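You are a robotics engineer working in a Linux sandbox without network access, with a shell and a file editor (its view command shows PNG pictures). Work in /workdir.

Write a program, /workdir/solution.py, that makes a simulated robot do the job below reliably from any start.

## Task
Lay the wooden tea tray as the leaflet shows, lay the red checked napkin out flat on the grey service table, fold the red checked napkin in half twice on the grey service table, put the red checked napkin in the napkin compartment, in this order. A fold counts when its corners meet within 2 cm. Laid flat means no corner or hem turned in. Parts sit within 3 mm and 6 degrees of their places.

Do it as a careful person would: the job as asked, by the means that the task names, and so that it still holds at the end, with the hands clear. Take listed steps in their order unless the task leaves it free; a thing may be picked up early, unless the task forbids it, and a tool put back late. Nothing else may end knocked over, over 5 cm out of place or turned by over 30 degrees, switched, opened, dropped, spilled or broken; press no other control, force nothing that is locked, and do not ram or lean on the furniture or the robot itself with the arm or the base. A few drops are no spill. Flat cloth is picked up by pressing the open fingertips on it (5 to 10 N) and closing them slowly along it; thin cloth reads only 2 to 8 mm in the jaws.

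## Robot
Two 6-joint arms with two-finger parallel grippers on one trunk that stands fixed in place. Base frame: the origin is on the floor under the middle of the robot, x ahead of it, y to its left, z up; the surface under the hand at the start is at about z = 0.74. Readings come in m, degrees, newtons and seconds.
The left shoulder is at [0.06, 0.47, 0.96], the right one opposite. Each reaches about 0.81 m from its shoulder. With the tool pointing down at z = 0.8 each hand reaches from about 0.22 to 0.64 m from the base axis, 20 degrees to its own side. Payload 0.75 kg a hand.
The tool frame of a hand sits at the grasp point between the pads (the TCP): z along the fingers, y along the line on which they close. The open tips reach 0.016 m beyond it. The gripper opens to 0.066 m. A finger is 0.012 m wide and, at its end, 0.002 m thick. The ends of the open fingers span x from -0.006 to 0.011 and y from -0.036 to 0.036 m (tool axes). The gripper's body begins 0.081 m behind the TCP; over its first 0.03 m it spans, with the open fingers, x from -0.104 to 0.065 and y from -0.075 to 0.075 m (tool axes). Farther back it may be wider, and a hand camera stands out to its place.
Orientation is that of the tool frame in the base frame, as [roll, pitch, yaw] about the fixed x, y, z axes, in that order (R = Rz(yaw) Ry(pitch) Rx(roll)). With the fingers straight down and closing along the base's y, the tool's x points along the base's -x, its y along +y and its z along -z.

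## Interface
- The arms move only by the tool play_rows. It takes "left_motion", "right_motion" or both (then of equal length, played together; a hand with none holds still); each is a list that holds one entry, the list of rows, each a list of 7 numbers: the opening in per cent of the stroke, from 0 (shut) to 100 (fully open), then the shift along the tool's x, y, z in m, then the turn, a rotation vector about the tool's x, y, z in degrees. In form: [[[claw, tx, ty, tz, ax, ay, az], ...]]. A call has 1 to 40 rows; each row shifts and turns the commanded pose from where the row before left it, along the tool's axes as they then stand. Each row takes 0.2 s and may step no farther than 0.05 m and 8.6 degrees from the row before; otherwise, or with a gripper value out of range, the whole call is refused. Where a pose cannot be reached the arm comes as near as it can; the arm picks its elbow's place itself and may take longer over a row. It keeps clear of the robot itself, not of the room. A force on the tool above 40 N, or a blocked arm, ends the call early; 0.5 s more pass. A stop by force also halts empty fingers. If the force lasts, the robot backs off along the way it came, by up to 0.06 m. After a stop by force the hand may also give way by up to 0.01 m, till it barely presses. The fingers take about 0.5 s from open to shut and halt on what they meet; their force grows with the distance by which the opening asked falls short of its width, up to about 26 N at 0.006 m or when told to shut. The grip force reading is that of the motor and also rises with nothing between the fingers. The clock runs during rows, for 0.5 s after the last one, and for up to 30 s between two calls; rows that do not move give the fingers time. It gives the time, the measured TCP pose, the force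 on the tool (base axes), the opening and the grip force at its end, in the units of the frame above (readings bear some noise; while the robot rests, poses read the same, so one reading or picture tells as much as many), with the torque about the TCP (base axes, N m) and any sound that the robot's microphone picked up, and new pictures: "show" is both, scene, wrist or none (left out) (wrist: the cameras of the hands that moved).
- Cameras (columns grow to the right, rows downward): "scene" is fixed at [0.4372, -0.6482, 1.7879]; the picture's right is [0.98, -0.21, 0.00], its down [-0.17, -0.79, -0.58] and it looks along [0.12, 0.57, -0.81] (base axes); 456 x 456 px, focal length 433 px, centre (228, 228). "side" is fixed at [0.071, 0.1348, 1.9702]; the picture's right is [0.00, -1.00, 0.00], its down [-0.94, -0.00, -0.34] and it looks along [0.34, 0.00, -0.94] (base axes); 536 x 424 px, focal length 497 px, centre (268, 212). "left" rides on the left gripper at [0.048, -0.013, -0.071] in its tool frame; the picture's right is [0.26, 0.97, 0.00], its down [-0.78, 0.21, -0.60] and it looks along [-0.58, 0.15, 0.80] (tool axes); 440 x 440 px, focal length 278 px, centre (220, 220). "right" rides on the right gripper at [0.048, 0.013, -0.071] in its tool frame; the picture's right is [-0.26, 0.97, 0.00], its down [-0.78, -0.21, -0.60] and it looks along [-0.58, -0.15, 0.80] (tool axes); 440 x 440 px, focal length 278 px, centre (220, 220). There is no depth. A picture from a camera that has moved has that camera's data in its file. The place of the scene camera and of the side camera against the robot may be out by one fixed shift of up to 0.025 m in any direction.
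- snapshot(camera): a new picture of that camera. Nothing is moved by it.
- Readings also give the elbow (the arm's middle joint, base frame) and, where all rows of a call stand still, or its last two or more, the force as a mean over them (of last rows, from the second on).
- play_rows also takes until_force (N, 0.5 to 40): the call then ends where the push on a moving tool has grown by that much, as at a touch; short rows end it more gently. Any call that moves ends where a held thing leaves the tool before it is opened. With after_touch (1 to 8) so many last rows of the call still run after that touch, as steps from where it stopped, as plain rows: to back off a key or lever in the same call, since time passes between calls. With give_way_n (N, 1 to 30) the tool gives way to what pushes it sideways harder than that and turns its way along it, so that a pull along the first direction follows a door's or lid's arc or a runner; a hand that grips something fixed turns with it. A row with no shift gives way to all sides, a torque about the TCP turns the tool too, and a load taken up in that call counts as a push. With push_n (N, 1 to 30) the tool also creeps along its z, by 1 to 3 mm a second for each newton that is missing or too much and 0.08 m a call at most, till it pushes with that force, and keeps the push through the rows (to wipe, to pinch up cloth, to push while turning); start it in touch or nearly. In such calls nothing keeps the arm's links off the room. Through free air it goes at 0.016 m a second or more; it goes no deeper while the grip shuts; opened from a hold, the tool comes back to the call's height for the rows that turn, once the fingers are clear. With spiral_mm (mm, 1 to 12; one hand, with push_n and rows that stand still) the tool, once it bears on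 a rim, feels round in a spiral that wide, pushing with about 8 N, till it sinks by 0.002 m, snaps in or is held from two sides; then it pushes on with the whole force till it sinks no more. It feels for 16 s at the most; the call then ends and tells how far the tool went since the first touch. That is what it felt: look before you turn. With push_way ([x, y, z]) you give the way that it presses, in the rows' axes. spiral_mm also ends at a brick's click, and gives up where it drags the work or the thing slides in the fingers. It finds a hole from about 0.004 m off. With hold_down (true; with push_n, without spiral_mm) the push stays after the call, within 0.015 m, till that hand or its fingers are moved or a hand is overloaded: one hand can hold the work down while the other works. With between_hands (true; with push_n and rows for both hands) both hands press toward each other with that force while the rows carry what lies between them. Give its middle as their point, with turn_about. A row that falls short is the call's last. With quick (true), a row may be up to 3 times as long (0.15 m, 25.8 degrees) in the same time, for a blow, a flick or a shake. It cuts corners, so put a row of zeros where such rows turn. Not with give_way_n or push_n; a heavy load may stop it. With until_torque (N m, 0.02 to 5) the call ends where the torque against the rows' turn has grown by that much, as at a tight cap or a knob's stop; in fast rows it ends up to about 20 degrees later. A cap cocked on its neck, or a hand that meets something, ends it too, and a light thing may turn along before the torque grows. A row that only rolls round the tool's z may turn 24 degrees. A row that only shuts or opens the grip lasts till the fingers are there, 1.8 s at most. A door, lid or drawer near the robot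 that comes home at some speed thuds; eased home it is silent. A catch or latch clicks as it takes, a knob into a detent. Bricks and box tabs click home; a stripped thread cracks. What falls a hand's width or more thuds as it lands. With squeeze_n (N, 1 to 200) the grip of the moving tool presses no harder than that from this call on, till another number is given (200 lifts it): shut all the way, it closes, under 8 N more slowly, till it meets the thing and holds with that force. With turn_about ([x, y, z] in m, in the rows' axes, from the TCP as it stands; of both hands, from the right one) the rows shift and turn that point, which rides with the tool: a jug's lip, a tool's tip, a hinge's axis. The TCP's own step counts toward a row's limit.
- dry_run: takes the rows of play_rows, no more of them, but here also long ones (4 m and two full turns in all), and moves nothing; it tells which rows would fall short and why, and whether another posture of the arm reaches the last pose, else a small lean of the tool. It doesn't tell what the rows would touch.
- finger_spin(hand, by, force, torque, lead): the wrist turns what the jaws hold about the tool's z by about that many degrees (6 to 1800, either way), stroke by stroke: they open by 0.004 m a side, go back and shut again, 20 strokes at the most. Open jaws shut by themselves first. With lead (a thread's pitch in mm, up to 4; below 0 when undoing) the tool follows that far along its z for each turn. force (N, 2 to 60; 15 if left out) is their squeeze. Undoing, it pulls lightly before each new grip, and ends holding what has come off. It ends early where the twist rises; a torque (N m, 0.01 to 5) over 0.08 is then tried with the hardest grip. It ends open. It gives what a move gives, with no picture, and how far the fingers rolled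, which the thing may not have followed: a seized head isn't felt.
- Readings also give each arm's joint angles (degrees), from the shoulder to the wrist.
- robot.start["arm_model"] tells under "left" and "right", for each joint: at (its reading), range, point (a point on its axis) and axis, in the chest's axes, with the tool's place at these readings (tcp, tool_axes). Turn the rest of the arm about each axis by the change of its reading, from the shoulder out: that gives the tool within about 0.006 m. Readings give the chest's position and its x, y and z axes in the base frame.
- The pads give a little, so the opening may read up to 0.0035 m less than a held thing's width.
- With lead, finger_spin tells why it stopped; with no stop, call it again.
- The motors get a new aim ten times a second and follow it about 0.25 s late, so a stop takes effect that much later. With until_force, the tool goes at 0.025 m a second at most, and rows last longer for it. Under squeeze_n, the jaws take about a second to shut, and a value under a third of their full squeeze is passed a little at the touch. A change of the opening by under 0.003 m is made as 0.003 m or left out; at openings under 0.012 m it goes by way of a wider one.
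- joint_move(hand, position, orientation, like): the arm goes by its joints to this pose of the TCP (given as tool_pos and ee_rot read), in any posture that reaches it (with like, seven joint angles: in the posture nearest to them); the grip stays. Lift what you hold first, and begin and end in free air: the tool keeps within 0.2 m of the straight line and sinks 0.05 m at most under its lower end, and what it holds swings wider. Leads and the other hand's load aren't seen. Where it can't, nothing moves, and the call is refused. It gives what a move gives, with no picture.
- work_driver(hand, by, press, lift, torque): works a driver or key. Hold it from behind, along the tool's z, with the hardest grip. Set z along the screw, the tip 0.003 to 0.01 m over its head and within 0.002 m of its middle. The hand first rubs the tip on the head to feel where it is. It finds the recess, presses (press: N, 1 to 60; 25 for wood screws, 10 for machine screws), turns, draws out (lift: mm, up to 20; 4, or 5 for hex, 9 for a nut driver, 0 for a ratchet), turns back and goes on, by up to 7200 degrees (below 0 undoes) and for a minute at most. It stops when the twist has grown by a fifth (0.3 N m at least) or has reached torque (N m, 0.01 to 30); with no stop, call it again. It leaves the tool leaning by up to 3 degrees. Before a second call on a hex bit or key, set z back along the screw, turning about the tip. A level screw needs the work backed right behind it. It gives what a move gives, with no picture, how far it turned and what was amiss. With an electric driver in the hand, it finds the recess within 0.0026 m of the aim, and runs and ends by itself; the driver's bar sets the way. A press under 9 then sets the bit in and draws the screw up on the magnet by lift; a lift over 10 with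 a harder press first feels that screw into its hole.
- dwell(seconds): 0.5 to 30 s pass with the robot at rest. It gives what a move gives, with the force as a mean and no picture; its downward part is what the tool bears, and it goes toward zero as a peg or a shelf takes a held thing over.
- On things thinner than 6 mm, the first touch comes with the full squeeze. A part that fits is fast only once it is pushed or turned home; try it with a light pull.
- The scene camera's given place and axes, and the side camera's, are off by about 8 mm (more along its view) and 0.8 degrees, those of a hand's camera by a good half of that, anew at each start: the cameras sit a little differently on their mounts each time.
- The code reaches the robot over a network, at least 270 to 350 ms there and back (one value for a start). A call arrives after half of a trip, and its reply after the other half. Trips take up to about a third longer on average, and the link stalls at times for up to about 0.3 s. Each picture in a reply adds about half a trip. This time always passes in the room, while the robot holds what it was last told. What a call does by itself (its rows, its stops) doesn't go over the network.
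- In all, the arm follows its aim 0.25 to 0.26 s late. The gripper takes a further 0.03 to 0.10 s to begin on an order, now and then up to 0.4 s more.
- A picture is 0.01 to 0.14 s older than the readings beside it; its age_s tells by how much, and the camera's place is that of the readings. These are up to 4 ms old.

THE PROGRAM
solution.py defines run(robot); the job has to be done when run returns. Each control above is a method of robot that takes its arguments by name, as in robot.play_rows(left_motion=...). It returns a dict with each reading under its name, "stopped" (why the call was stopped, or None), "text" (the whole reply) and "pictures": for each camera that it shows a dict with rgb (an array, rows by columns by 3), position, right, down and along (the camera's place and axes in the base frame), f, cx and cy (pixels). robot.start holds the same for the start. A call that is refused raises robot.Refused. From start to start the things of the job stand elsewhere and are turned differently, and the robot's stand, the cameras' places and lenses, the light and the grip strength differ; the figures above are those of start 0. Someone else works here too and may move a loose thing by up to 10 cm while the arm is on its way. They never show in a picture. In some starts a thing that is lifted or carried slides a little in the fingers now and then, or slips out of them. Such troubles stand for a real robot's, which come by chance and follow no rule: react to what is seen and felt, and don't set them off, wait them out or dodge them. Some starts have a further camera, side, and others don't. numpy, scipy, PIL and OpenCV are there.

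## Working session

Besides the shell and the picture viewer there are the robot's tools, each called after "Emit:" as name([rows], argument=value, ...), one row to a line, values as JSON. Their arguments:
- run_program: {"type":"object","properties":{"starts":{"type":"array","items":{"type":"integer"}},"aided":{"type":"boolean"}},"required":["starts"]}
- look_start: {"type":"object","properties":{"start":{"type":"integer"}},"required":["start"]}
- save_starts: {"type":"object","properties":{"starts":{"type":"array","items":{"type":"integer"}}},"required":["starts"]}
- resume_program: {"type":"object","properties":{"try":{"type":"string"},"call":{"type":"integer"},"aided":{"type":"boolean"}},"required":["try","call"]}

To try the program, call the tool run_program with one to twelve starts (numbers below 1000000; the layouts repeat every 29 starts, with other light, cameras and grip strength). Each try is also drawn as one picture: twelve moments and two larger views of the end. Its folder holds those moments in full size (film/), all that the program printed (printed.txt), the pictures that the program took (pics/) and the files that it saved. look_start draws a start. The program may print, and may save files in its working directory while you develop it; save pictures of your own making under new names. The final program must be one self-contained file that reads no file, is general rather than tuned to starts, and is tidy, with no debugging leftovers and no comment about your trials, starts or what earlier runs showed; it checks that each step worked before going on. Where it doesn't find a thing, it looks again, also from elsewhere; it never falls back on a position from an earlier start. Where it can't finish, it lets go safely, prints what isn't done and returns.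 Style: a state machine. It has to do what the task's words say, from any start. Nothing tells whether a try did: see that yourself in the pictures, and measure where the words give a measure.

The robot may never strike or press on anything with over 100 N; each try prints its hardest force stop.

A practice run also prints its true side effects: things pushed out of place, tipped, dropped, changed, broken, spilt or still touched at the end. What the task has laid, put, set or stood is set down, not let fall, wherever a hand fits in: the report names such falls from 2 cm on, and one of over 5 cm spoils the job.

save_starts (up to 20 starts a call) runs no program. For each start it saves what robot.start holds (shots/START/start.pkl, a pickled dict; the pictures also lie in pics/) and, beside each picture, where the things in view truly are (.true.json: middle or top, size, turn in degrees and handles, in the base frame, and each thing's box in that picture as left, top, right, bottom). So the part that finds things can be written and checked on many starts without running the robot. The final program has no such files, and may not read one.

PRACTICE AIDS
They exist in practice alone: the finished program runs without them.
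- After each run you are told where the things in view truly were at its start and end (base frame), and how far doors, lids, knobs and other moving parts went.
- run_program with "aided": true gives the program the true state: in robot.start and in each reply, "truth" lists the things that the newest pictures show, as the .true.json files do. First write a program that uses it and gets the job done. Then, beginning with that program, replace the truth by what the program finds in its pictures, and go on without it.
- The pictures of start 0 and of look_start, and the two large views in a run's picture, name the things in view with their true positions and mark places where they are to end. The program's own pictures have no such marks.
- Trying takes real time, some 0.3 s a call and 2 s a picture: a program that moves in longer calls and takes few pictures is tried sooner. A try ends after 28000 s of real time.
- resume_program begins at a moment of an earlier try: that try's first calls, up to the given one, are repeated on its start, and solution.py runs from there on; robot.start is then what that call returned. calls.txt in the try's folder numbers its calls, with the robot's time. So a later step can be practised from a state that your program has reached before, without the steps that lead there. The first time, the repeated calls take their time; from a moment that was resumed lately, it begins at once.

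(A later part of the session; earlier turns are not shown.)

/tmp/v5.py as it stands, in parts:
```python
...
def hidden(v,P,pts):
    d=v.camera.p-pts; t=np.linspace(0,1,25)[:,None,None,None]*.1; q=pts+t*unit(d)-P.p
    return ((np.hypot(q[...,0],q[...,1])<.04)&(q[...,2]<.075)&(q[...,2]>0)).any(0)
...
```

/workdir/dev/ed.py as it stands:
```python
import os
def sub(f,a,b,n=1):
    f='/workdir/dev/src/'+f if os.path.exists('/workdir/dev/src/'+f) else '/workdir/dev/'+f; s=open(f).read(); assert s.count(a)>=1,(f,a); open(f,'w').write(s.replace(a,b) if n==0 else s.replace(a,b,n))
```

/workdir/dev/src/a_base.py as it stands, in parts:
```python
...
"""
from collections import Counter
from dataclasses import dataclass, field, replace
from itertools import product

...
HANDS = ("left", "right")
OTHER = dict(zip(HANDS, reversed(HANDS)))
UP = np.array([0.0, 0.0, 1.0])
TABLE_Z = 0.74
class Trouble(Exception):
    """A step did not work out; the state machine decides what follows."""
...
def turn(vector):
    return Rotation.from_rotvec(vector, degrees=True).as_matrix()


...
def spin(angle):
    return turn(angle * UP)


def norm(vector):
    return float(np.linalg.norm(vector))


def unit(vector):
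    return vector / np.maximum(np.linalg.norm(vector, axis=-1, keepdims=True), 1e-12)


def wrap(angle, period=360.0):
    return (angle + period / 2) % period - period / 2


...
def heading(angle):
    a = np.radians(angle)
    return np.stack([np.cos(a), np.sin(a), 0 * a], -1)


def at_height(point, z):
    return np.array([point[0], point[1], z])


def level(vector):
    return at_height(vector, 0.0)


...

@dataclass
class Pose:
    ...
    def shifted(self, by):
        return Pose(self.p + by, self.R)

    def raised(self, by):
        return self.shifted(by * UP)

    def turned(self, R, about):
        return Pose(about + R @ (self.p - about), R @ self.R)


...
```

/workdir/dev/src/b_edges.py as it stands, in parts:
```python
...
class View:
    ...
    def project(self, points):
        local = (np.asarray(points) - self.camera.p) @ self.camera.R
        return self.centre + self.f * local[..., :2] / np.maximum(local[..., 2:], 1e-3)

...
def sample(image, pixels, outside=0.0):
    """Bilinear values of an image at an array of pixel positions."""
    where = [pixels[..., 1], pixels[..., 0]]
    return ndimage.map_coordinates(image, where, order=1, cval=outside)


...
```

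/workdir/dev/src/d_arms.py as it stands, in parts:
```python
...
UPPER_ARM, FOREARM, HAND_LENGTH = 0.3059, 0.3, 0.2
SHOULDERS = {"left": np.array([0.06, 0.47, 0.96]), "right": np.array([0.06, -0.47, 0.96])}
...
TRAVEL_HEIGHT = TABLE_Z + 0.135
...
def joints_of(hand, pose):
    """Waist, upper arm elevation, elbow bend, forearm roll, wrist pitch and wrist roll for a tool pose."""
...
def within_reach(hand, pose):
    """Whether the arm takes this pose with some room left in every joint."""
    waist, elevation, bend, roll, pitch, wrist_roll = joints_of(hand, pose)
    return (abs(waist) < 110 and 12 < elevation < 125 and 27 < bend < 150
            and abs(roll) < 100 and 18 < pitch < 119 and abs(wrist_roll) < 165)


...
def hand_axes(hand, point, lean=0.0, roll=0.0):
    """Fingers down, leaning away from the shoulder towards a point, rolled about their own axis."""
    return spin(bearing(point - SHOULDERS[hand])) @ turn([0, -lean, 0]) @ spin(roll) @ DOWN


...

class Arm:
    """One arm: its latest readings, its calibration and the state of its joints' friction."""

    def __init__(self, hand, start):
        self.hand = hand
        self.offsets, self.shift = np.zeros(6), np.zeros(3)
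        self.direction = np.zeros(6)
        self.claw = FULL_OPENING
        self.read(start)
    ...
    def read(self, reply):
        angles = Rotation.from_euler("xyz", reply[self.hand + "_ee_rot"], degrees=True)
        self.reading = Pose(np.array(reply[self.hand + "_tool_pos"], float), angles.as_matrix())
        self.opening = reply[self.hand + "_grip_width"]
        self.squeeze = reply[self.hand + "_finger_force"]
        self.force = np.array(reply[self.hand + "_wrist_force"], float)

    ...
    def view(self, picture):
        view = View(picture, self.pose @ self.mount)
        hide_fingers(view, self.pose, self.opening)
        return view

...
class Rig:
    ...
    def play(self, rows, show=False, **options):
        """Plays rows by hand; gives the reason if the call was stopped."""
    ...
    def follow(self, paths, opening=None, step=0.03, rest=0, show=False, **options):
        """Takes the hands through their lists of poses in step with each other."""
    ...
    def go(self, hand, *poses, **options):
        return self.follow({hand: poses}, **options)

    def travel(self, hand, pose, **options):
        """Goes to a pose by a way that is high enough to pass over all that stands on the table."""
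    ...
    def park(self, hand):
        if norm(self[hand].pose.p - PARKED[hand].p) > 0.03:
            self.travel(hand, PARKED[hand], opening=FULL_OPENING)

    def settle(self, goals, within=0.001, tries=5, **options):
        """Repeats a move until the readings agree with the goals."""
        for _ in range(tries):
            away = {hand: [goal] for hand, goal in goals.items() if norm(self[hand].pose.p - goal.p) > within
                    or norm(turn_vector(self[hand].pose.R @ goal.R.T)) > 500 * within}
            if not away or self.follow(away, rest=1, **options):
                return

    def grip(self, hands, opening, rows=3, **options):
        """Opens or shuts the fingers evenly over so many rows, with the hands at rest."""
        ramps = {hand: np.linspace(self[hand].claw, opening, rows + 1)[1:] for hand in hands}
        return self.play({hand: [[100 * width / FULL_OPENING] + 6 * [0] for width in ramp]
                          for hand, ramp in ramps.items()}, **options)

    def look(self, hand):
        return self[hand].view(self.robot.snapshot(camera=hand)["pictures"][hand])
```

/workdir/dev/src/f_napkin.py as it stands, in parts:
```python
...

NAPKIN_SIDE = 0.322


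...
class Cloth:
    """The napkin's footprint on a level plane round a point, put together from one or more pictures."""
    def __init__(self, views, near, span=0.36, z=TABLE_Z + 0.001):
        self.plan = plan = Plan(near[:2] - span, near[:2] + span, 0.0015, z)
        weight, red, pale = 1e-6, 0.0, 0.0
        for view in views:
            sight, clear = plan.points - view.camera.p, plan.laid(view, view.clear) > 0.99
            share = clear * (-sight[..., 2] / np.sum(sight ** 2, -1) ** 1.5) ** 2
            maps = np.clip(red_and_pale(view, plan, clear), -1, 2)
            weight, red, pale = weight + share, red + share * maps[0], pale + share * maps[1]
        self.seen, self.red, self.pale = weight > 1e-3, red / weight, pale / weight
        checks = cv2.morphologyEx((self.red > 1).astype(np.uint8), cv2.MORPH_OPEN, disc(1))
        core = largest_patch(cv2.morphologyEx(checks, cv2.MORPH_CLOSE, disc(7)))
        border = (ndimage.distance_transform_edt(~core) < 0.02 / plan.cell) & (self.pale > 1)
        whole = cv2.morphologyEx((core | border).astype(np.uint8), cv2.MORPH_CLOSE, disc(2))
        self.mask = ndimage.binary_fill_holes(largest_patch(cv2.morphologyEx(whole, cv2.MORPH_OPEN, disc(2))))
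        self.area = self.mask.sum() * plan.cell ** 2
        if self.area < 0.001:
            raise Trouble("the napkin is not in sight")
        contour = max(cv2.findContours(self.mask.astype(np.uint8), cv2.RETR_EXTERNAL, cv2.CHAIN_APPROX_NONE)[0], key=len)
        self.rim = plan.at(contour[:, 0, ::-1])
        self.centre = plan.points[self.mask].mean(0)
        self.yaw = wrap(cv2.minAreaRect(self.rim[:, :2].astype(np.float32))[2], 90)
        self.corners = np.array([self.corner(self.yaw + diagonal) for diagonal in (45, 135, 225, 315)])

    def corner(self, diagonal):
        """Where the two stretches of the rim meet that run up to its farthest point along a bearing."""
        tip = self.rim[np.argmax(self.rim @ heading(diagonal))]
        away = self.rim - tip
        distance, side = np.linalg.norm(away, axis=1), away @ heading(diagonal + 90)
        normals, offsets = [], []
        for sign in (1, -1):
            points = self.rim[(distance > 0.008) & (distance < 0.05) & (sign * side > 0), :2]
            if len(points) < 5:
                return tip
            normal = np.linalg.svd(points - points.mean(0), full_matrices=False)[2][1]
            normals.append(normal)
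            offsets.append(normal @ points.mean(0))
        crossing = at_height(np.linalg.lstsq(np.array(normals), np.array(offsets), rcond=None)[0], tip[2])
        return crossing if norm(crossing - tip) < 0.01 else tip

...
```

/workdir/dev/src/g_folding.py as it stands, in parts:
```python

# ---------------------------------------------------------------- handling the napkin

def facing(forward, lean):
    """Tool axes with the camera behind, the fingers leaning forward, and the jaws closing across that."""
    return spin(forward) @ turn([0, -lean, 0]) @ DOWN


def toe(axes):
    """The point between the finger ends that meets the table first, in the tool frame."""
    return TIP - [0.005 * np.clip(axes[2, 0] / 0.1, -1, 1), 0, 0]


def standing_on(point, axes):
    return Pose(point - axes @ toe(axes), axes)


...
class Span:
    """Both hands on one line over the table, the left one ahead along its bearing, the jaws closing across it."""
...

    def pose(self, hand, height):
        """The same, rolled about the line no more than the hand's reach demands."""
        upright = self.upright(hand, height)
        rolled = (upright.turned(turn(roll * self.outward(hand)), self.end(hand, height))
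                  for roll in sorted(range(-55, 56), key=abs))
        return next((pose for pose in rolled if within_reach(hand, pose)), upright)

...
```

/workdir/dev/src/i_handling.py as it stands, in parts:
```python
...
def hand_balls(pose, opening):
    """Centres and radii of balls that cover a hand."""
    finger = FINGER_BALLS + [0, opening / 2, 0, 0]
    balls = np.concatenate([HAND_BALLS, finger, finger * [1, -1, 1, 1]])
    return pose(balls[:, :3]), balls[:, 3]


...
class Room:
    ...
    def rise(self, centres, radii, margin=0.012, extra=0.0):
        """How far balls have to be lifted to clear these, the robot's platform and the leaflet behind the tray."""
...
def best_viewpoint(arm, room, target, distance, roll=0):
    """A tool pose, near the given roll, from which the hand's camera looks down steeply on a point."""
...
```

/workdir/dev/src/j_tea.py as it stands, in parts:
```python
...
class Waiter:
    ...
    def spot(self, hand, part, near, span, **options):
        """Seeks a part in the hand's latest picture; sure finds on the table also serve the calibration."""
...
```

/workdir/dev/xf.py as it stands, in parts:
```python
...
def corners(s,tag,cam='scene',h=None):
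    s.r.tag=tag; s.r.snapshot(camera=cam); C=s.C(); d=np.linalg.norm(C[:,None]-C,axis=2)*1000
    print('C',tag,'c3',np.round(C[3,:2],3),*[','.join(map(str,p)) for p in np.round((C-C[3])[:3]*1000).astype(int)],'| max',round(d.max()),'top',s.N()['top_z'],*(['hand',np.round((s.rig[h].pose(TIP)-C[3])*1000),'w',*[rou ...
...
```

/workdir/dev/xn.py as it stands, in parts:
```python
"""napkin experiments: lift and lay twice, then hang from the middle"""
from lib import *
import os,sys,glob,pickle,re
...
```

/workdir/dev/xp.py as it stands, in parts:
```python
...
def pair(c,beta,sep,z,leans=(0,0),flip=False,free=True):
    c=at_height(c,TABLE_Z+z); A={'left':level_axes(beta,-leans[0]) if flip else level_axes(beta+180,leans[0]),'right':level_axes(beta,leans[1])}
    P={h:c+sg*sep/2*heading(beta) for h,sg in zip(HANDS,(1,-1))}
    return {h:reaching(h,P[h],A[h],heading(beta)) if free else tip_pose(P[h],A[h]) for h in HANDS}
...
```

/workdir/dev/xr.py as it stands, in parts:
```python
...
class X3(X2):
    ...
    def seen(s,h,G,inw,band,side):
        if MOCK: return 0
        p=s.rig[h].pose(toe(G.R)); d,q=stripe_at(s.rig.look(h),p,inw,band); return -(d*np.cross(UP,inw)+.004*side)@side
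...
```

```bash
cd /workdir/dev; cp -r src old/src_033; mkdir -p old/exp; cat > oldlib.py <<'EOF'
import glob as _g
for _f in sorted(_g.glob('/workdir/dev/old/src_033/*.py')): exec(compile(open(_f).read(),_f,'exec'))
EOF
sed -i 's/^from lib import \*/from oldlib import */' xn.py
python3 - <<'EOF'
from ed import sub
s=open('src/f_napkin.py').read()
a=s.index("        self.centre = plan.points[self.mask].mean(0)"); b=s.index("    def corner(")
s=s[:a]+'''        middle, _, angle = cv2.minAreaRect(self.rim[:, :2].astype(np.float32))
        self.centre, self.yaw = at_height(middle, TABLE_Z), wrap(angle, 90)
        self.size = np.ptp(self.rim @ spin(self.yaw), axis=0)[:2]
        self.corners = np.array([self.corner(self.yaw + diagonal) for diagonal in (45, 135, 225, 315)])
        self.hidden = ndimage.binary_dilation(~self.seen, iterations=3)[tuple(contour[:, 0, ::-1].T)]

    @property
    def pose(self):
        """The middle of its corners, and the turn of its sides."""
        sides = np.roll(self.corners, -1, 0) - self.corners
        askew = [wrap(bearing(side) - self.yaw, 90) for side in sides]
        return Pose(at_height(self.corners.mean(0), TABLE_Z), spin(self.yaw + np.median(askew)))

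    @property
    def sides(self):
        """The lengths of its left, near, right and far sides."""
        return np.linalg.norm(np.roll(self.corners, -1, 0) - self.corners, axis=1)

    def gap_to(self, point):
        return -cv2.pointPolygonTest(self.rim[:, :2].astype(np.float32), tuple(map(float, point[:2])), True)

'''+s[b:]+'''

def stripe_beside(view, point, way, band, window=0.019):
    """How far left of a line the nearest pale stripe runs, over a stretch of that line, and how plain it is."""
    step, half = 0.00025, 16
    offsets = np.arange(-window - 2 * half * step, window + (2 * half + 0.5) * step, step)
    pixels = view.project(at_height(point, TABLE_Z + 0.002) + offsets[:, None] * np.cross(UP, way)
                          + np.linspace(*band, 9)[:, None, None] * way)
    colour = np.log(view.rgb.astype(np.float32) + 4)
    pale, clear = sample(colour[..., 1] - colour[..., 0], pixels), sample(view.clear, pixels) > 0.99
    profile = np.where(clear.any(0), (pale * clear).sum(0) / np.maximum(clear.sum(0), 1), np.median(pale))
    score = np.convolve(profile, np.repeat([-1, 1, 1, -1], half) / (2 * half), "valid")
    return offsets[2 * half + np.argmax(score[:-1])], score.max()
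'''
s=s.replace("NAPKIN_SIDE = 0.322\n","NAPKIN_SIDE, STRIPE_WIDTH = 0.322, 0.008\n")
open('src/f_napkin.py','w').write(s)

s=open('src/g_folding.py').read()
open('src/g_folding.py','w').write(s[:s.index('def facing')].replace("handling the napkin","hands on the table")+s[s.index('def facing'):s.index('@dataclass')].rstrip()+'\n')
open('src/k_cloth.py','w').write('''

# ---------------------------------------------------------------- pressing and pinching cloth

THINNEST_HOLD = 0.0007


def platform_gap(pose):
    centres, radii = hand_balls(pose, 0.0)
    beyond = np.maximum(centres[:, [0, 2]] - [PLATFORM_FRONT, PLATFORM_TOP], 0)
    return np.min(np.linalg.norm(beyond, axis=1) - radii)


def at_ease(hand, *poses):
    """Whether the arm takes these poses well inside its reach, and clear of the robot's platform."""
    return all(within_reach(hand, pose) and np.all(joints_of(hand, pose)[[2, 4]] > (33, 22))
               and platform_gap(pose) > 0.01 for pose in poses)


def gap_between(poses):
    """How near the two hands and forearms come to each other."""
    balls = []
    for hand in HANDS:
        waist, elevation = joints_of(hand, poses[hand])[:2]
        elbow = SHOULDERS[hand] + UPPER_ARM * (spin(waist) @ turn([0, -elevation, 0]))[:, 0]
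        centres, radii = hand_balls(poses[hand], 0.024)
        balls.append((np.r_[centres, np.linspace(centres[len(HAND_BALLS) - 1], elbow, 8)], np.r_[radii, 8 * [0.035]]))
    (left, left_radii), (right, right_radii) = balls
    return np.min(np.linalg.norm(left[:, None] - right, axis=2) - left_radii[:, None] - right_radii)


def reaching(hand, point, axes):
    """The finger ends at a point, with the hand tipped from these axes no more than the arm's reach demands."""
    hinge = np.cross(unit(level(point - SHOULDERS[hand])), UP)
    poses = [Pose(point - tipped @ TIP, tipped)
             for tipped in (turn(hinge * angle) @ axes for angle in sorted(range(-60, 61, 2), key=abs))]
    return next((pose for pose in poses if within_reach(hand, pose)), poses[0])


'''+s[s.index('@dataclass'):s.index('    def pose(self, hand, height):')]+'''    def pose(self, hand, height, roll=0.0):
        """The same, rolled about the line as nearly by the given angle as the arm allows."""
        def allowed(pose):
            joints = joints_of(hand, pose)
            return within_reach(hand, pose) and platform_gap(pose) > 0.014 and joints[4] > 24 and abs(joints[5]) < 150

        upright = self.upright(hand, height)
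        rolled = [upright.turned(turn(angle * heading(self.bearing)), self.end(hand, height))
                  for angle in sorted(range(-60, 61), key=lambda angle: abs(angle - roll))]
        return next(chain(filter(allowed, rolled), (pose for pose in rolled if within_reach(hand, pose))), upright)

    def poses(self, height):
        return {hand: self.pose(hand, height) for hand in HANDS}

    def leaning(self):
        """The same span with the least leans that keep the hands in reach and apart."""
        for leans in sorted(product(range(-20, 21, 2), range(8, 45, 2)), key=lambda pair: np.hypot(pair[0] - 4, pair[1])):
            tried = replace(self, leans=leans)
            poses = {hand: tried.upright(hand) for hand in HANDS}
            if all(at_ease(hand, pose, pose.raised(0.055)) for hand, pose in poses.items()) and gap_between(poses) > 0.014:
                return tried
        raise Trouble("the hands can't both get at the napkin")


def toe_of(arm):
    return arm.pose(toe(arm.pose.R))


def fingertip_heights(arm):
    return toe_of(arm)[2] + arm.pose.R[2, 1] * arm.opening * np.array([-0.5, 0.5])


def finger_slope(arm):
    return np.degrees(arm.pose.R[2, 1])


def press_down(rig, goals, push):
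    """Sets the fingertips on the cloth; gives the options that keep them pressed on it."""
    rig.settle({hand: goal.raised(0.014) for hand, goal in goals.items()}, within=0.0015, tries=2)
    paths = {}
    for hand, goal in goals.items():
        outward = unit(level(goal.p - SHOULDERS[hand]))
        braced = goal.turned(turn(0.8 * np.cross(UP, outward)), goal(TIP))
        paths[hand] = [goal.raised(0.006), braced.shifted(-0.003 * outward - 0.004 * UP)]
    rig.follow(paths, step=0.005, rest=1)
    pressed = {"push_n": push, "push_way": unit(sum(-goal.R[2] for goal in goals.values())).tolist()}
    rig.play({hand: 3 * [still(rig[hand].claw)] for hand in goals}, **pressed)
    return pressed


def land(rig, goals, push, across, miss, allowed):
    """Presses the hands down, and again a little aside, till each misses its line by no more than is allowed."""
    aims = dict(goals)
    for tries_left in (3, 2, 1, 0):
        pressed = press_down(rig, aims, push)
        misses = {hand: miss(hand) for hand in goals}
        print('   land',*['%.1f'%(1000*m) for m in misses.values()])  # DEV
        if not tries_left or all(abs(misses[hand]) < allowed[hand] for hand in goals):
            break
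        aims = {hand: aims[hand].shifted(-0.7 * np.clip(misses[hand], -0.005, 0.005) * across) for hand in goals}
        rig.follow({hand: [rig[hand].pose.raised(0.014)] for hand in goals}, step=0.01)
    balance(rig, goals, pressed)
    return pressed


def rock(rig, angles, pressed):
    rows = {}
    for hand, angle in angles.items():
        axes, rest = rig[hand].pose.R, still(rig[hand].claw)
        roll = axes.T @ unit(np.cross(axes[:, 1], UP)) * angle
        rows[hand] = [[rest[0], *(toe(axes) - turn(roll) @ toe(axes)), *roll], rest, rest]
    rig.play(rows, **pressed)


def balance(rig, hands, pressed):
    """Rocks the pressed hands onto one fingertip and then the other, and levels them so that both bear."""
    heights = {hand: [] for hand in hands}
    for finger, slope in enumerate((1.8, -1.8)):
        rock(rig, {hand: slope - finger_slope(rig[hand]) for hand in hands}, pressed)
        for hand in hands:
            heights[hand].append(fingertip_heights(rig[hand])[finger])
    level_at = {hand: np.clip(np.degrees(np.diff(heights[hand])[0] / rig[hand].opening), -1.3, 1.3) for hand in hands}
    for attempt in range(3):
        errors = {hand: level_at[hand] - finger_slope(rig[hand]) for hand in hands}
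        if max(map(abs, errors.values())) < 0.15:
            break
        rock(rig, {hand: (error + 0.15 * np.sign(error) * (attempt == 0 or error < 0)) * (abs(error) >= 0.15)
                   for hand, error in errors.items()}, pressed)


def gather(rig, hands, pressed, pinned=np.zeros(3)):
    """Shuts the pressed fingers slowly; the finger on the `pinned` side, if one is given, stays where it is."""
    rows = {}
    for hand in hands:
        widths, toward = np.r_[np.linspace(rig[hand].claw, 0.0125, 8), 0.004, 0.004], rig[hand].pose.R.T @ pinned
        rows[hand] = [[100 * after / FULL_OPENING * (after > 0.01), *toward * (before - after) / 2, 0, 0, 0]
                      for before, after in zip(widths, widths[1:])]
        rig[hand].direction[1] = -1
    rig.play(rows, **pressed)


def spread(rig, hands, pressed):
    """Undoes a pinch: the fingers open on the cloth, drawing it flat again, and are lifted off."""
    rig.grip(hands, 0.014, 1, **pressed)
    rig.grip(hands, 0.06, 7, **pressed)
    rig.follow({hand: [rig[hand].pose.raised(height) for height in (0.02, 0.12)] for hand in hands}, step=0.015)
''')
sub('a_base.py','import product','import chain, product')
sub('d_arms.py','''class Arm:''','''def still(opening):
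    """A row that only sets the jaws."""
    return [100 * opening / FULL_OPENING] + 6 * [0]


class Arm:''')
sub('d_arms.py','''{hand: [[100 * width / FULL_OPENING] + 6 * [0] for width in ramp]
                          for hand, ramp in ramps.items()}, **options)''','''{hand: [still(width) for width in ramp] for hand, ramp in ramps.items()}, **options)''')
open('src/l_folder.py','w').write('''

# ---------------------------------------------------------------- the napkin

AHEAD, LEFTWARD = np.eye(3)[:2]
FIRST_LAY = ((0.26, 0.165), (0.21, 0.145), (0.16, 0.128), (0.1, 0.09), (0.04, 0.037), (0.0, 0.012))
SECOND_LAY = ((0.232, 0.156), (0.19, 0.146), (0.15, 0.132), (0.11, 0.105), (0.07, 0.07), (0.035, 0.038), (0.0, 0.012))
TILT, FAR_AIM, SHOVEL, CROSSING, REDO = 0.02, -0.0005, 30, 0.06, 0  # DEV


class Folder:
    """Lays the napkin out, folds it and stows it.

    Each fold is made by pinching the napkin at both ends of its middle line, lifting it till both halves hang
    side by side, and drawing it down onto the table. The middle line runs along one edge of a pale stripe.
    """

    def __init__(self, rig, room):
        self.rig, self.room = rig, room
        self.spot = at_height(room.tray.p + [-0.02, 0, 0], TABLE_Z)
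        self.spot[1] = max(room.tray.p[1] + TRAY_HALF[1] + 0.19, 0.05)
        self.near = self.spot

    def through(self, *stations, **options):
        """Takes the hands through stations, each a pose by hand."""
        stopped = self.rig.follow({hand: [station[hand] for station in stations] for hand in stations[0]}, **options)
        print('  ! gap',round(1000*min(map(gap_between,stations)))) if len(stations[0])>1 and min(map(gap_between,stations))<.011 else 0  # DEV
        if stopped:
            raise Trouble(f"the hands were stopped: {stopped}")

    def survey(self):
        """Looks at the napkin with both hands' cameras, from more places till all of its rim has been seen."""
        views, cloth = [], None
        for aside in ((0, 0), (0.07, 0), (-0.05, 0.04), (0.05, -0.06), (0, 0.15)):
            over = np.clip(self.near + [*aside, 0], [0.33, -0.05, 0], [0.5, 0.25, 1])
            if min(self.rig[hand].pose.p[2] for hand in HANDS) < TRAVEL_HEIGHT - 0.01:
                self.through({hand: self.rig[hand].pose.raised(max(TRAVEL_HEIGHT - self.rig[hand].pose.p[2], 0))
                              for hand in HANDS})
            self.through(Span(over, 90, 0.36, (0, 0)).poses(0.25), opening=FULL_OPENING, step=0.04, rest=1, show=True)
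            views += self.rig.views.values()
            with suppress(Trouble):
                cloth = Cloth(views, self.near)
                self.near = cloth.centre
                if cloth.hidden.mean() < 0.01:
                    break
        if cloth is None:
            raise Trouble("the napkin is not in sight")
        DEV.seen(self,cloth,len(views))  # DEV
        return cloth

    def inspect(self, hand, point, z=TABLE_Z):
        """Looks at the folded napkin with one hand's camera, the other hand out of the way."""
        self.rig.park(OTHER[hand])
        views, cloth = [], None
        for roll in (0, 60, -60):
            self.rig.travel(hand, best_viewpoint(self.rig[hand], self.room, at_height(point, z), 0.25, roll),
                            opening=FULL_OPENING, rest=1, show=True)
            views.append(self.rig.views[hand])
            with suppress(Trouble):
                cloth = Cloth(views, point, 0.2, z + 0.004)
                point = cloth.centre
                if cloth.hidden.mean() < 0.01:
                    break
        if cloth is None:
            raise Trouble("the napkin is not in sight")
        self.near = cloth.centre
        DEV.seen(self,cloth,len(views))  # DEV
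        return cloth

    def square_up(self, cloth):
        """Draws the open napkin to its spot with a finger on either side, each near the end that leads."""
        start, goal, paths = cloth.pose, Pose(self.spot), {}
        turning = bearing(start.R[:, 0])
        frames = [Pose(start.p + share * (goal.p - start.p), spin(turning * (1 - share))) for share in (0, 0.33, 0.67, 1)]
        for hand, side in zip(HANDS, (1, -1)):
            middle = side * 0.135 * LEFTWARD
            lead = np.clip((goal(middle) - start(middle)) @ start.R[:, 0] * 6, -0.13, 0.13)
            places = sorted(product(np.arange(-0.13, 0.131, 0.02), (0.135, 0.11, 0.085)),
                            key=lambda place: abs(place[0] - lead) - 2 * place[1])
            for (along, aside), lean in product(places, (0, 10, 20, 30)):
                points = [frame([along, side * (aside + 0.002 * (k > 0)), 0]) for k, frame in enumerate(frames)]
                path = [standing_on(point, hand_axes(hand, point, lean)) for point in points]
                if (at_ease(hand, path[0].raised(0.04), *path)
                        and not any(self.room.rise(*hand_balls(pose, 0.016)) for pose in path)):
                    paths[hand] = path
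                    print('   drag',hand,round(along*1000),round(aside*1000),lean,'lead',round(lead*1000))  # DEV
                    break
            else:
                raise Trouble(f"the {hand} hand can't get at the napkin")
        self.through(*[{hand: paths[hand][0].raised(height) for hand in HANDS} for height in (0.14, 0.05)],
                     opening=0.016, step=0.04)
        pressed = press_down(self.rig, {hand: paths[hand][0] for hand in HANDS}, 3)
        sunk = {hand: self.rig[hand].pose.p[2] - paths[hand][0].p[2] - 0.004 for hand in HANDS}
        self.through(*[{hand: paths[hand][k].raised(sunk[hand]) for hand in HANDS} for k in (1, 2, 3)],
                     step=0.008, rest=1, **pressed)
        self.through(*[{hand: paths[hand][-1].raised(height) for hand in HANDS} for height in (0.02, 0.14)], step=0.02)
        self.near = self.spot

    def look_at_ends(self, span, opening, bands, side):
        """Hovers over both ends of a span. Gives for each the point where the middle line meets the edge,
        and the breadth of the lower layer that lies bare there; the line runs on one `side` of its stripe."""
        rig = self.rig
        self.through(span.poses(0.12), span.poses(0.055), opening=opening, rest=1, show=True)
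        found, views = {}, dict(rig.views)
        for hand in HANDS:
            end, outward, pictures = span.end(hand), span.outward(hand), [views[hand]]
            for aside in (0.025, -0.025, None):
                try:
                    reach, strip = Cloth(pictures, end, 0.1).edge(end, outward, 0.018)
                    break
                except Trouble:
                    if aside is None:
                        raise
                    rig.go(hand, span.pose(hand, 0.08).shifted(aside * outward), rest=1, show=True)
                    pictures.append(rig.views[hand])
            if abs(reach) > 0.03:
                raise Trouble("the napkin is not where it was")
            edge = end + reach * outward
            offset = max((stripe_beside(view, edge, -outward, bands[hand](strip)) for view in pictures),
                         key=lambda stripe: stripe[1])[0]
            found[hand] = edge + offset * np.cross(UP, -outward) + STRIPE_WIDTH / 2 * side, strip
            print('   end',hand,'reach %.1f strip %.1f offset %.1f'%(reach*1000,strip*1000,offset*1000),len(pictures))  # DEV
        return found

    def pinch(self, span, pressed, firm):
        """Shuts the pressed hands and lifts them a little; gives the span that they hold."""
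        rig = self.rig
        before={h:toe_of(rig[h]) for h in HANDS}  # DEV
        gather(rig, HANDS, pressed)
        print('   shut w',*[round(rig[h].opening*1e4) for h in HANDS],'drift',*['%.1f'%(1000*(toe_of(rig[h])-before[h])@heading(span.bearing+90)) for h in HANDS]); DEV.shut(self,span)  # DEV
        if min(rig[hand].opening for hand in HANDS) < firm:
            spread(rig, HANDS, pressed)
            raise Trouble("a pinch has too little of the napkin")
        if DEV.redo(span): spread(rig, HANDS, pressed); raise Trouble('redo')  # DEV
        span = span.through(*(toe_of(rig[hand]) for hand in HANDS))
        self.through(span.poses(0.03), opening=0.0, step=0.01)
        self.check_hold(HANDS)
        return span

    def check_hold(self, hands):
        if min(self.rig[hand].opening for hand in hands) < THINNEST_HOLD:
            raise Trouble("the napkin has slipped out of the fingers")

    def release(self, poses, way):
        self.rig.grip(poses, 0.022, 1)
        self.through(*[{hand: pose.shifted(ahead * way + up * UP) for hand, pose in poses.items()}
                       for ahead, up in ((0.012, 0.006), (0.03, 0.025), (0.02, 0.13))], step=0.015)

    def fold_once(self, cloth):
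        """Lays the near half on the far half, with the crease on the far side."""
        rig, pose, opening = self.rig, cloth.pose, 0.045
        span, near = Span(pose.p, bearing(pose.R[:, 1]), NAPKIN_SIDE - 0.03, (0, 8)), -pose.R[:, 0]
        self.through(span.poses(0.2), opening=opening, step=0.045)
        ends = self.look_at_ends(span, opening, {"left": lambda _: (0.01, 0.018), "right": lambda _: (0.004, 0.016)}, near)
        span = span.through(*(ends[hand][0] - 0.012 * span.outward(hand) for hand in HANDS))
        pressed = land(rig, {hand: span.upright(hand) for hand in HANDS}, 6, near,
                       lambda hand: (toe_of(rig[hand]) - span.end(hand)) @ near, {"left": 0.0025, "right": 0.0025})
        span = self.pinch(span, pressed, 0.0015)
        end = replace(span, centre=np.array([max(self.spot[0] - 0.008, 0.44), 0.06, 0]), bearing=90, leans=(2, 20))
        stations = [replace(end, centre=end.centre - back * AHEAD).poses(height) for back, height in FIRST_LAY]
        self.through(replace(span, leans=(4, 18)).poses(0.17), step=0.025)
        self.through({hand: pose.raised(0.012) for hand, pose in stations[0].items()}, stations[0], step=0.025, rest=1)
        self.through(*stations[1:], step=0.02, rest=1)
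        self.release(stations[-1], AHEAD)
        self.near = at_height(end.centre - 0.075 * AHEAD, TABLE_Z)

    def pinch_across(self, cloth):
        """Pinches the once folded napkin at the middle of its crease and of its open side."""
        rig, pose, opening = self.rig, cloth.pose, 0.05
        far, left = pose.R[:, 0], pose.R[:, 1]
        span = Span(pose.p - 0.003 * far, bearing(far), 0.15, (0, 20), (True, False)).leaning()
        self.through({"left": span.pose("left", 0.16).shifted(np.array([0.02, 0.08, 0])),
                      "right": span.pose("right", 0.16).shifted(-0.06 * LEFTWARD)}, opening=opening, step=0.04)
        ends = self.look_at_ends(span, opening, {"left": lambda _: (0.012, 0.026),
                                                 "right": lambda strip: (strip + 0.011, strip + 0.02)}, left)
        (crease, _), (edge, strip) = ends.values()
        span = span.through(crease - 0.017 * far, edge + (np.clip(strip, 0.01, 0.018) - 0.0015) * far - 0.001 * left).leaning()

        def miss(hand):
            if hand == "right":
                return (toe_of(rig[hand]) - span.end(hand)) @ left
            offset = stripe_beside(rig.look(hand), toe_of(rig[hand]), -far, (0.022, 0.034))[0]
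            return offset - STRIPE_WIDTH / 2 - FAR_AIM

        pressed = land(rig, {hand: span.upright(hand) for hand in HANDS}, 6, left, miss, {"left": 0.0012, "right": 0.003})
        print('   balanced %.1f %.1f'%(1000*miss('left'),1000*miss('right')),'along',*['%.1f'%(1000*(toe_of(rig[h])-span.end(h))@far) for h in HANDS],span.leans)  # DEV
        return self.pinch(span, pressed, 0.0013)

    def fold_again(self, cloth):
        """Folds the halves together and lays them down with the spine towards the robot, the crease to the left."""
        span = self.pinch_across(cloth)
        end = replace(span, centre=np.array([np.clip(self.spot[0] - 0.048, 0.32, 0.335), 0.07, 0]), bearing=90,
                      length=span.length + 0.002)
        swing = level(end.centre + 0.225 * AHEAD - span.centre)
        self.through(*[replace(span, centre=span.centre + share * swing, length=span.length + 0.002 * share,
                               bearing=span.bearing + share * (90 - span.bearing)).poses(0.18)
                       for share in (0, 0.25, 0.5, 0.75)], step=0.025)
        stations = [{hand: replace(end, centre=end.centre + back * AHEAD)
                     .pose(hand, height + side * TILT / 2 * min(back / 0.11, 1), roll * min(0.5 + k / 8, 1))
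                     for hand, side, roll in zip(HANDS, (1, -1), (ROLL_SIGN*5, ROLL_SIGN*25))} for k, (back, height) in enumerate(SECOND_LAY)]
        self.through({hand: pose.raised(0.016) for hand, pose in stations[0].items()}, stations[0], step=0.025, rest=2)
        self.through(*stations[1:], step=0.045, rest=1)
        print('   held w',*[round(self.rig[h].opening*1e4) for h in HANDS])  # DEV
        self.release(stations[-1], -AHEAD)
        self.through({hand: stations[-1][hand].shifted(np.array([0.03, side * 0.12, 0.2]))
                      for hand, side in zip(HANDS, (1, -1))}, step=0.045)
        self.near = at_height(end.centre + 0.075 * AHEAD, TABLE_Z)

    def wheel(self, cloth, turning):
        """Turns the folded napkin on the table under two pressed fingers, and brings it in line with its compartment."""
        rig, start = self.rig, cloth.centre + 0.003 * UP
        end = at_height(self.room.tray(COMPARTMENT + [-0.006, 0.33, 0]), start[2])
        for forward in (-90, 180, 0, 90):
            path = [reaching("left", start + share * (end - start), facing(forward + share * turning, 0))
                    for share in np.linspace(0, 1, 7)]
            if np.ptp([joints_of("left", pose)[5] for pose in path]) < 150 and at_ease("left", *path):
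                break
        rig.park("right")
        rig.travel("left", path[0].raised(0.04), opening=0.062, rest=1)
        pressed = press_down(rig, {"left": path[0]}, 4)
        balance(rig, ["left"], pressed)
        sunk = rig["left"].pose.p[2] - path[0].p[2] - 0.004
        self.through(*[{"left": pose.raised(sunk)} for pose in path[1:]], step=0.012, rest=1, **pressed)
        rig.go("left", path[-1].raised(0.02), path[-1].raised(0.15), step=0.02)
        self.near = end

    def take_spine(self, cloth):
        """The left hand holds the napkin down while a finger of the right one pushes its spine up into the jaws."""
        rig, arm, opening = self.rig, self.rig["right"], 0.034
        inward = heading(cloth.yaw + 90)
        reaches = [cloth.edge(cloth.centre + along * heading(cloth.yaw), -inward, 0.012)[0] for along in (-0.045, 0, 0.045)]
        spine, forward = cloth.centre - reaches[1] * inward, cloth.yaw + np.degrees((reaches[0] - reaches[2]) / 0.09)
        inward, axes = heading(forward + 90), turn(SHOVEL * heading(forward)) @ facing(forward, 0)
        finger = TIP - [0, opening / 2, 0]
        start = Pose(spine - 0.012 * inward - axes @ finger, axes)
        holds = [standing_on(spine + 0.125 * inward + 0.004 * UP, facing(-90, lean)) for lean in (0, 8, -8, 16)]
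        hold = next((pose for pose in holds if at_ease("left", pose)), holds[-1])
        print('   shovel',at_ease('right',start),'gap',round(1000*gap_between({'left':hold,'right':start.shifted(.03*inward)})),'fw %.0f'%forward)  # DEV
        rig.travel("right", start.raised(0.06).shifted(-0.02 * inward), opening=opening)
        rig.travel("left", hold.raised(0.04), opening=0.05, rest=1)
        rig.grip(["left"], 0.05, 1, hold_down=True, **press_down(rig, {"left": hold}, 5))
        rig.settle({"right": start.raised(0.012)}, within=0.002, tries=2)
        rig.go("right", start.raised(-0.003), step=0.005, rest=1)
        pressed = {"push_n": 2, "push_way": (-axes[2]).tolist()}
        rig.grip(["right"], opening, 2, **pressed)
        stroke = arm.pose.R.T @ inward * ((spine - arm.pose(finger)) @ inward + 0.017)
        rig.play({"right": 6 * [[still(opening)[0], *stroke / 6, 0, 0, 0]] + [still(opening)]}, **pressed)
        print('   in',np.round(1000*(arm.pose(finger)-spine),1))  # DEV
        gather(rig, ["right"], pressed, -axes[:, 1])
        rig.go("left", hold.raised(0.02), hold.raised(0.15).shifted(0.05 * inward), step=0.02)
        point = at_height(arm.pose(TIP) - 0.008 * inward, TABLE_Z + 0.02)
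        self.through({"right": reaching("right", point, facing(forward, 0))}, opening=0.0, step=0.008, rest=1)
        print('   spine w',round(arm.opening*1e4))  # DEV
        self.check_hold(["right"])

    def draw_in(self):
        """Draws the napkin by its spine over the tray's rim and lays it in the compartment."""
        tray = self.room.tray
        axes, inward = facing(bearing(tray.R[:, 0]), 0), tray.R[:, 1]
        stations = [{"right": reaching("right", tray(COMPARTMENT + [-0.006, across, height - TRAY_FLOOR]), axes)}
                    for across, height in ((0.18, CROSSING), (0.08, CROSSING), (0.0, 0.036), (-0.076, 0.018))]
        self.through(*stations, step=0.025, rest=1)
        self.check_hold(["right"])
        self.rig.grip(["right"], 0.022, 2)
        self.through(*[{"right": stations[-1]["right"].shifted(up * UP - 0.018 * inward)} for up in (0.022, 0.12)], step=0.012)
        self.near = tray(COMPARTMENT)
''')
sub('a_base.py','from collections import Counter\n','from collections import Counter\nfrom contextlib import suppress\n')
import numpy as np
way=np.array([-1.,0,0]); print('roll sign',np.sign(np.cross([0,1,0],[0,0,-1])@-way))
EOF
```

```text
roll sign -1.0
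```

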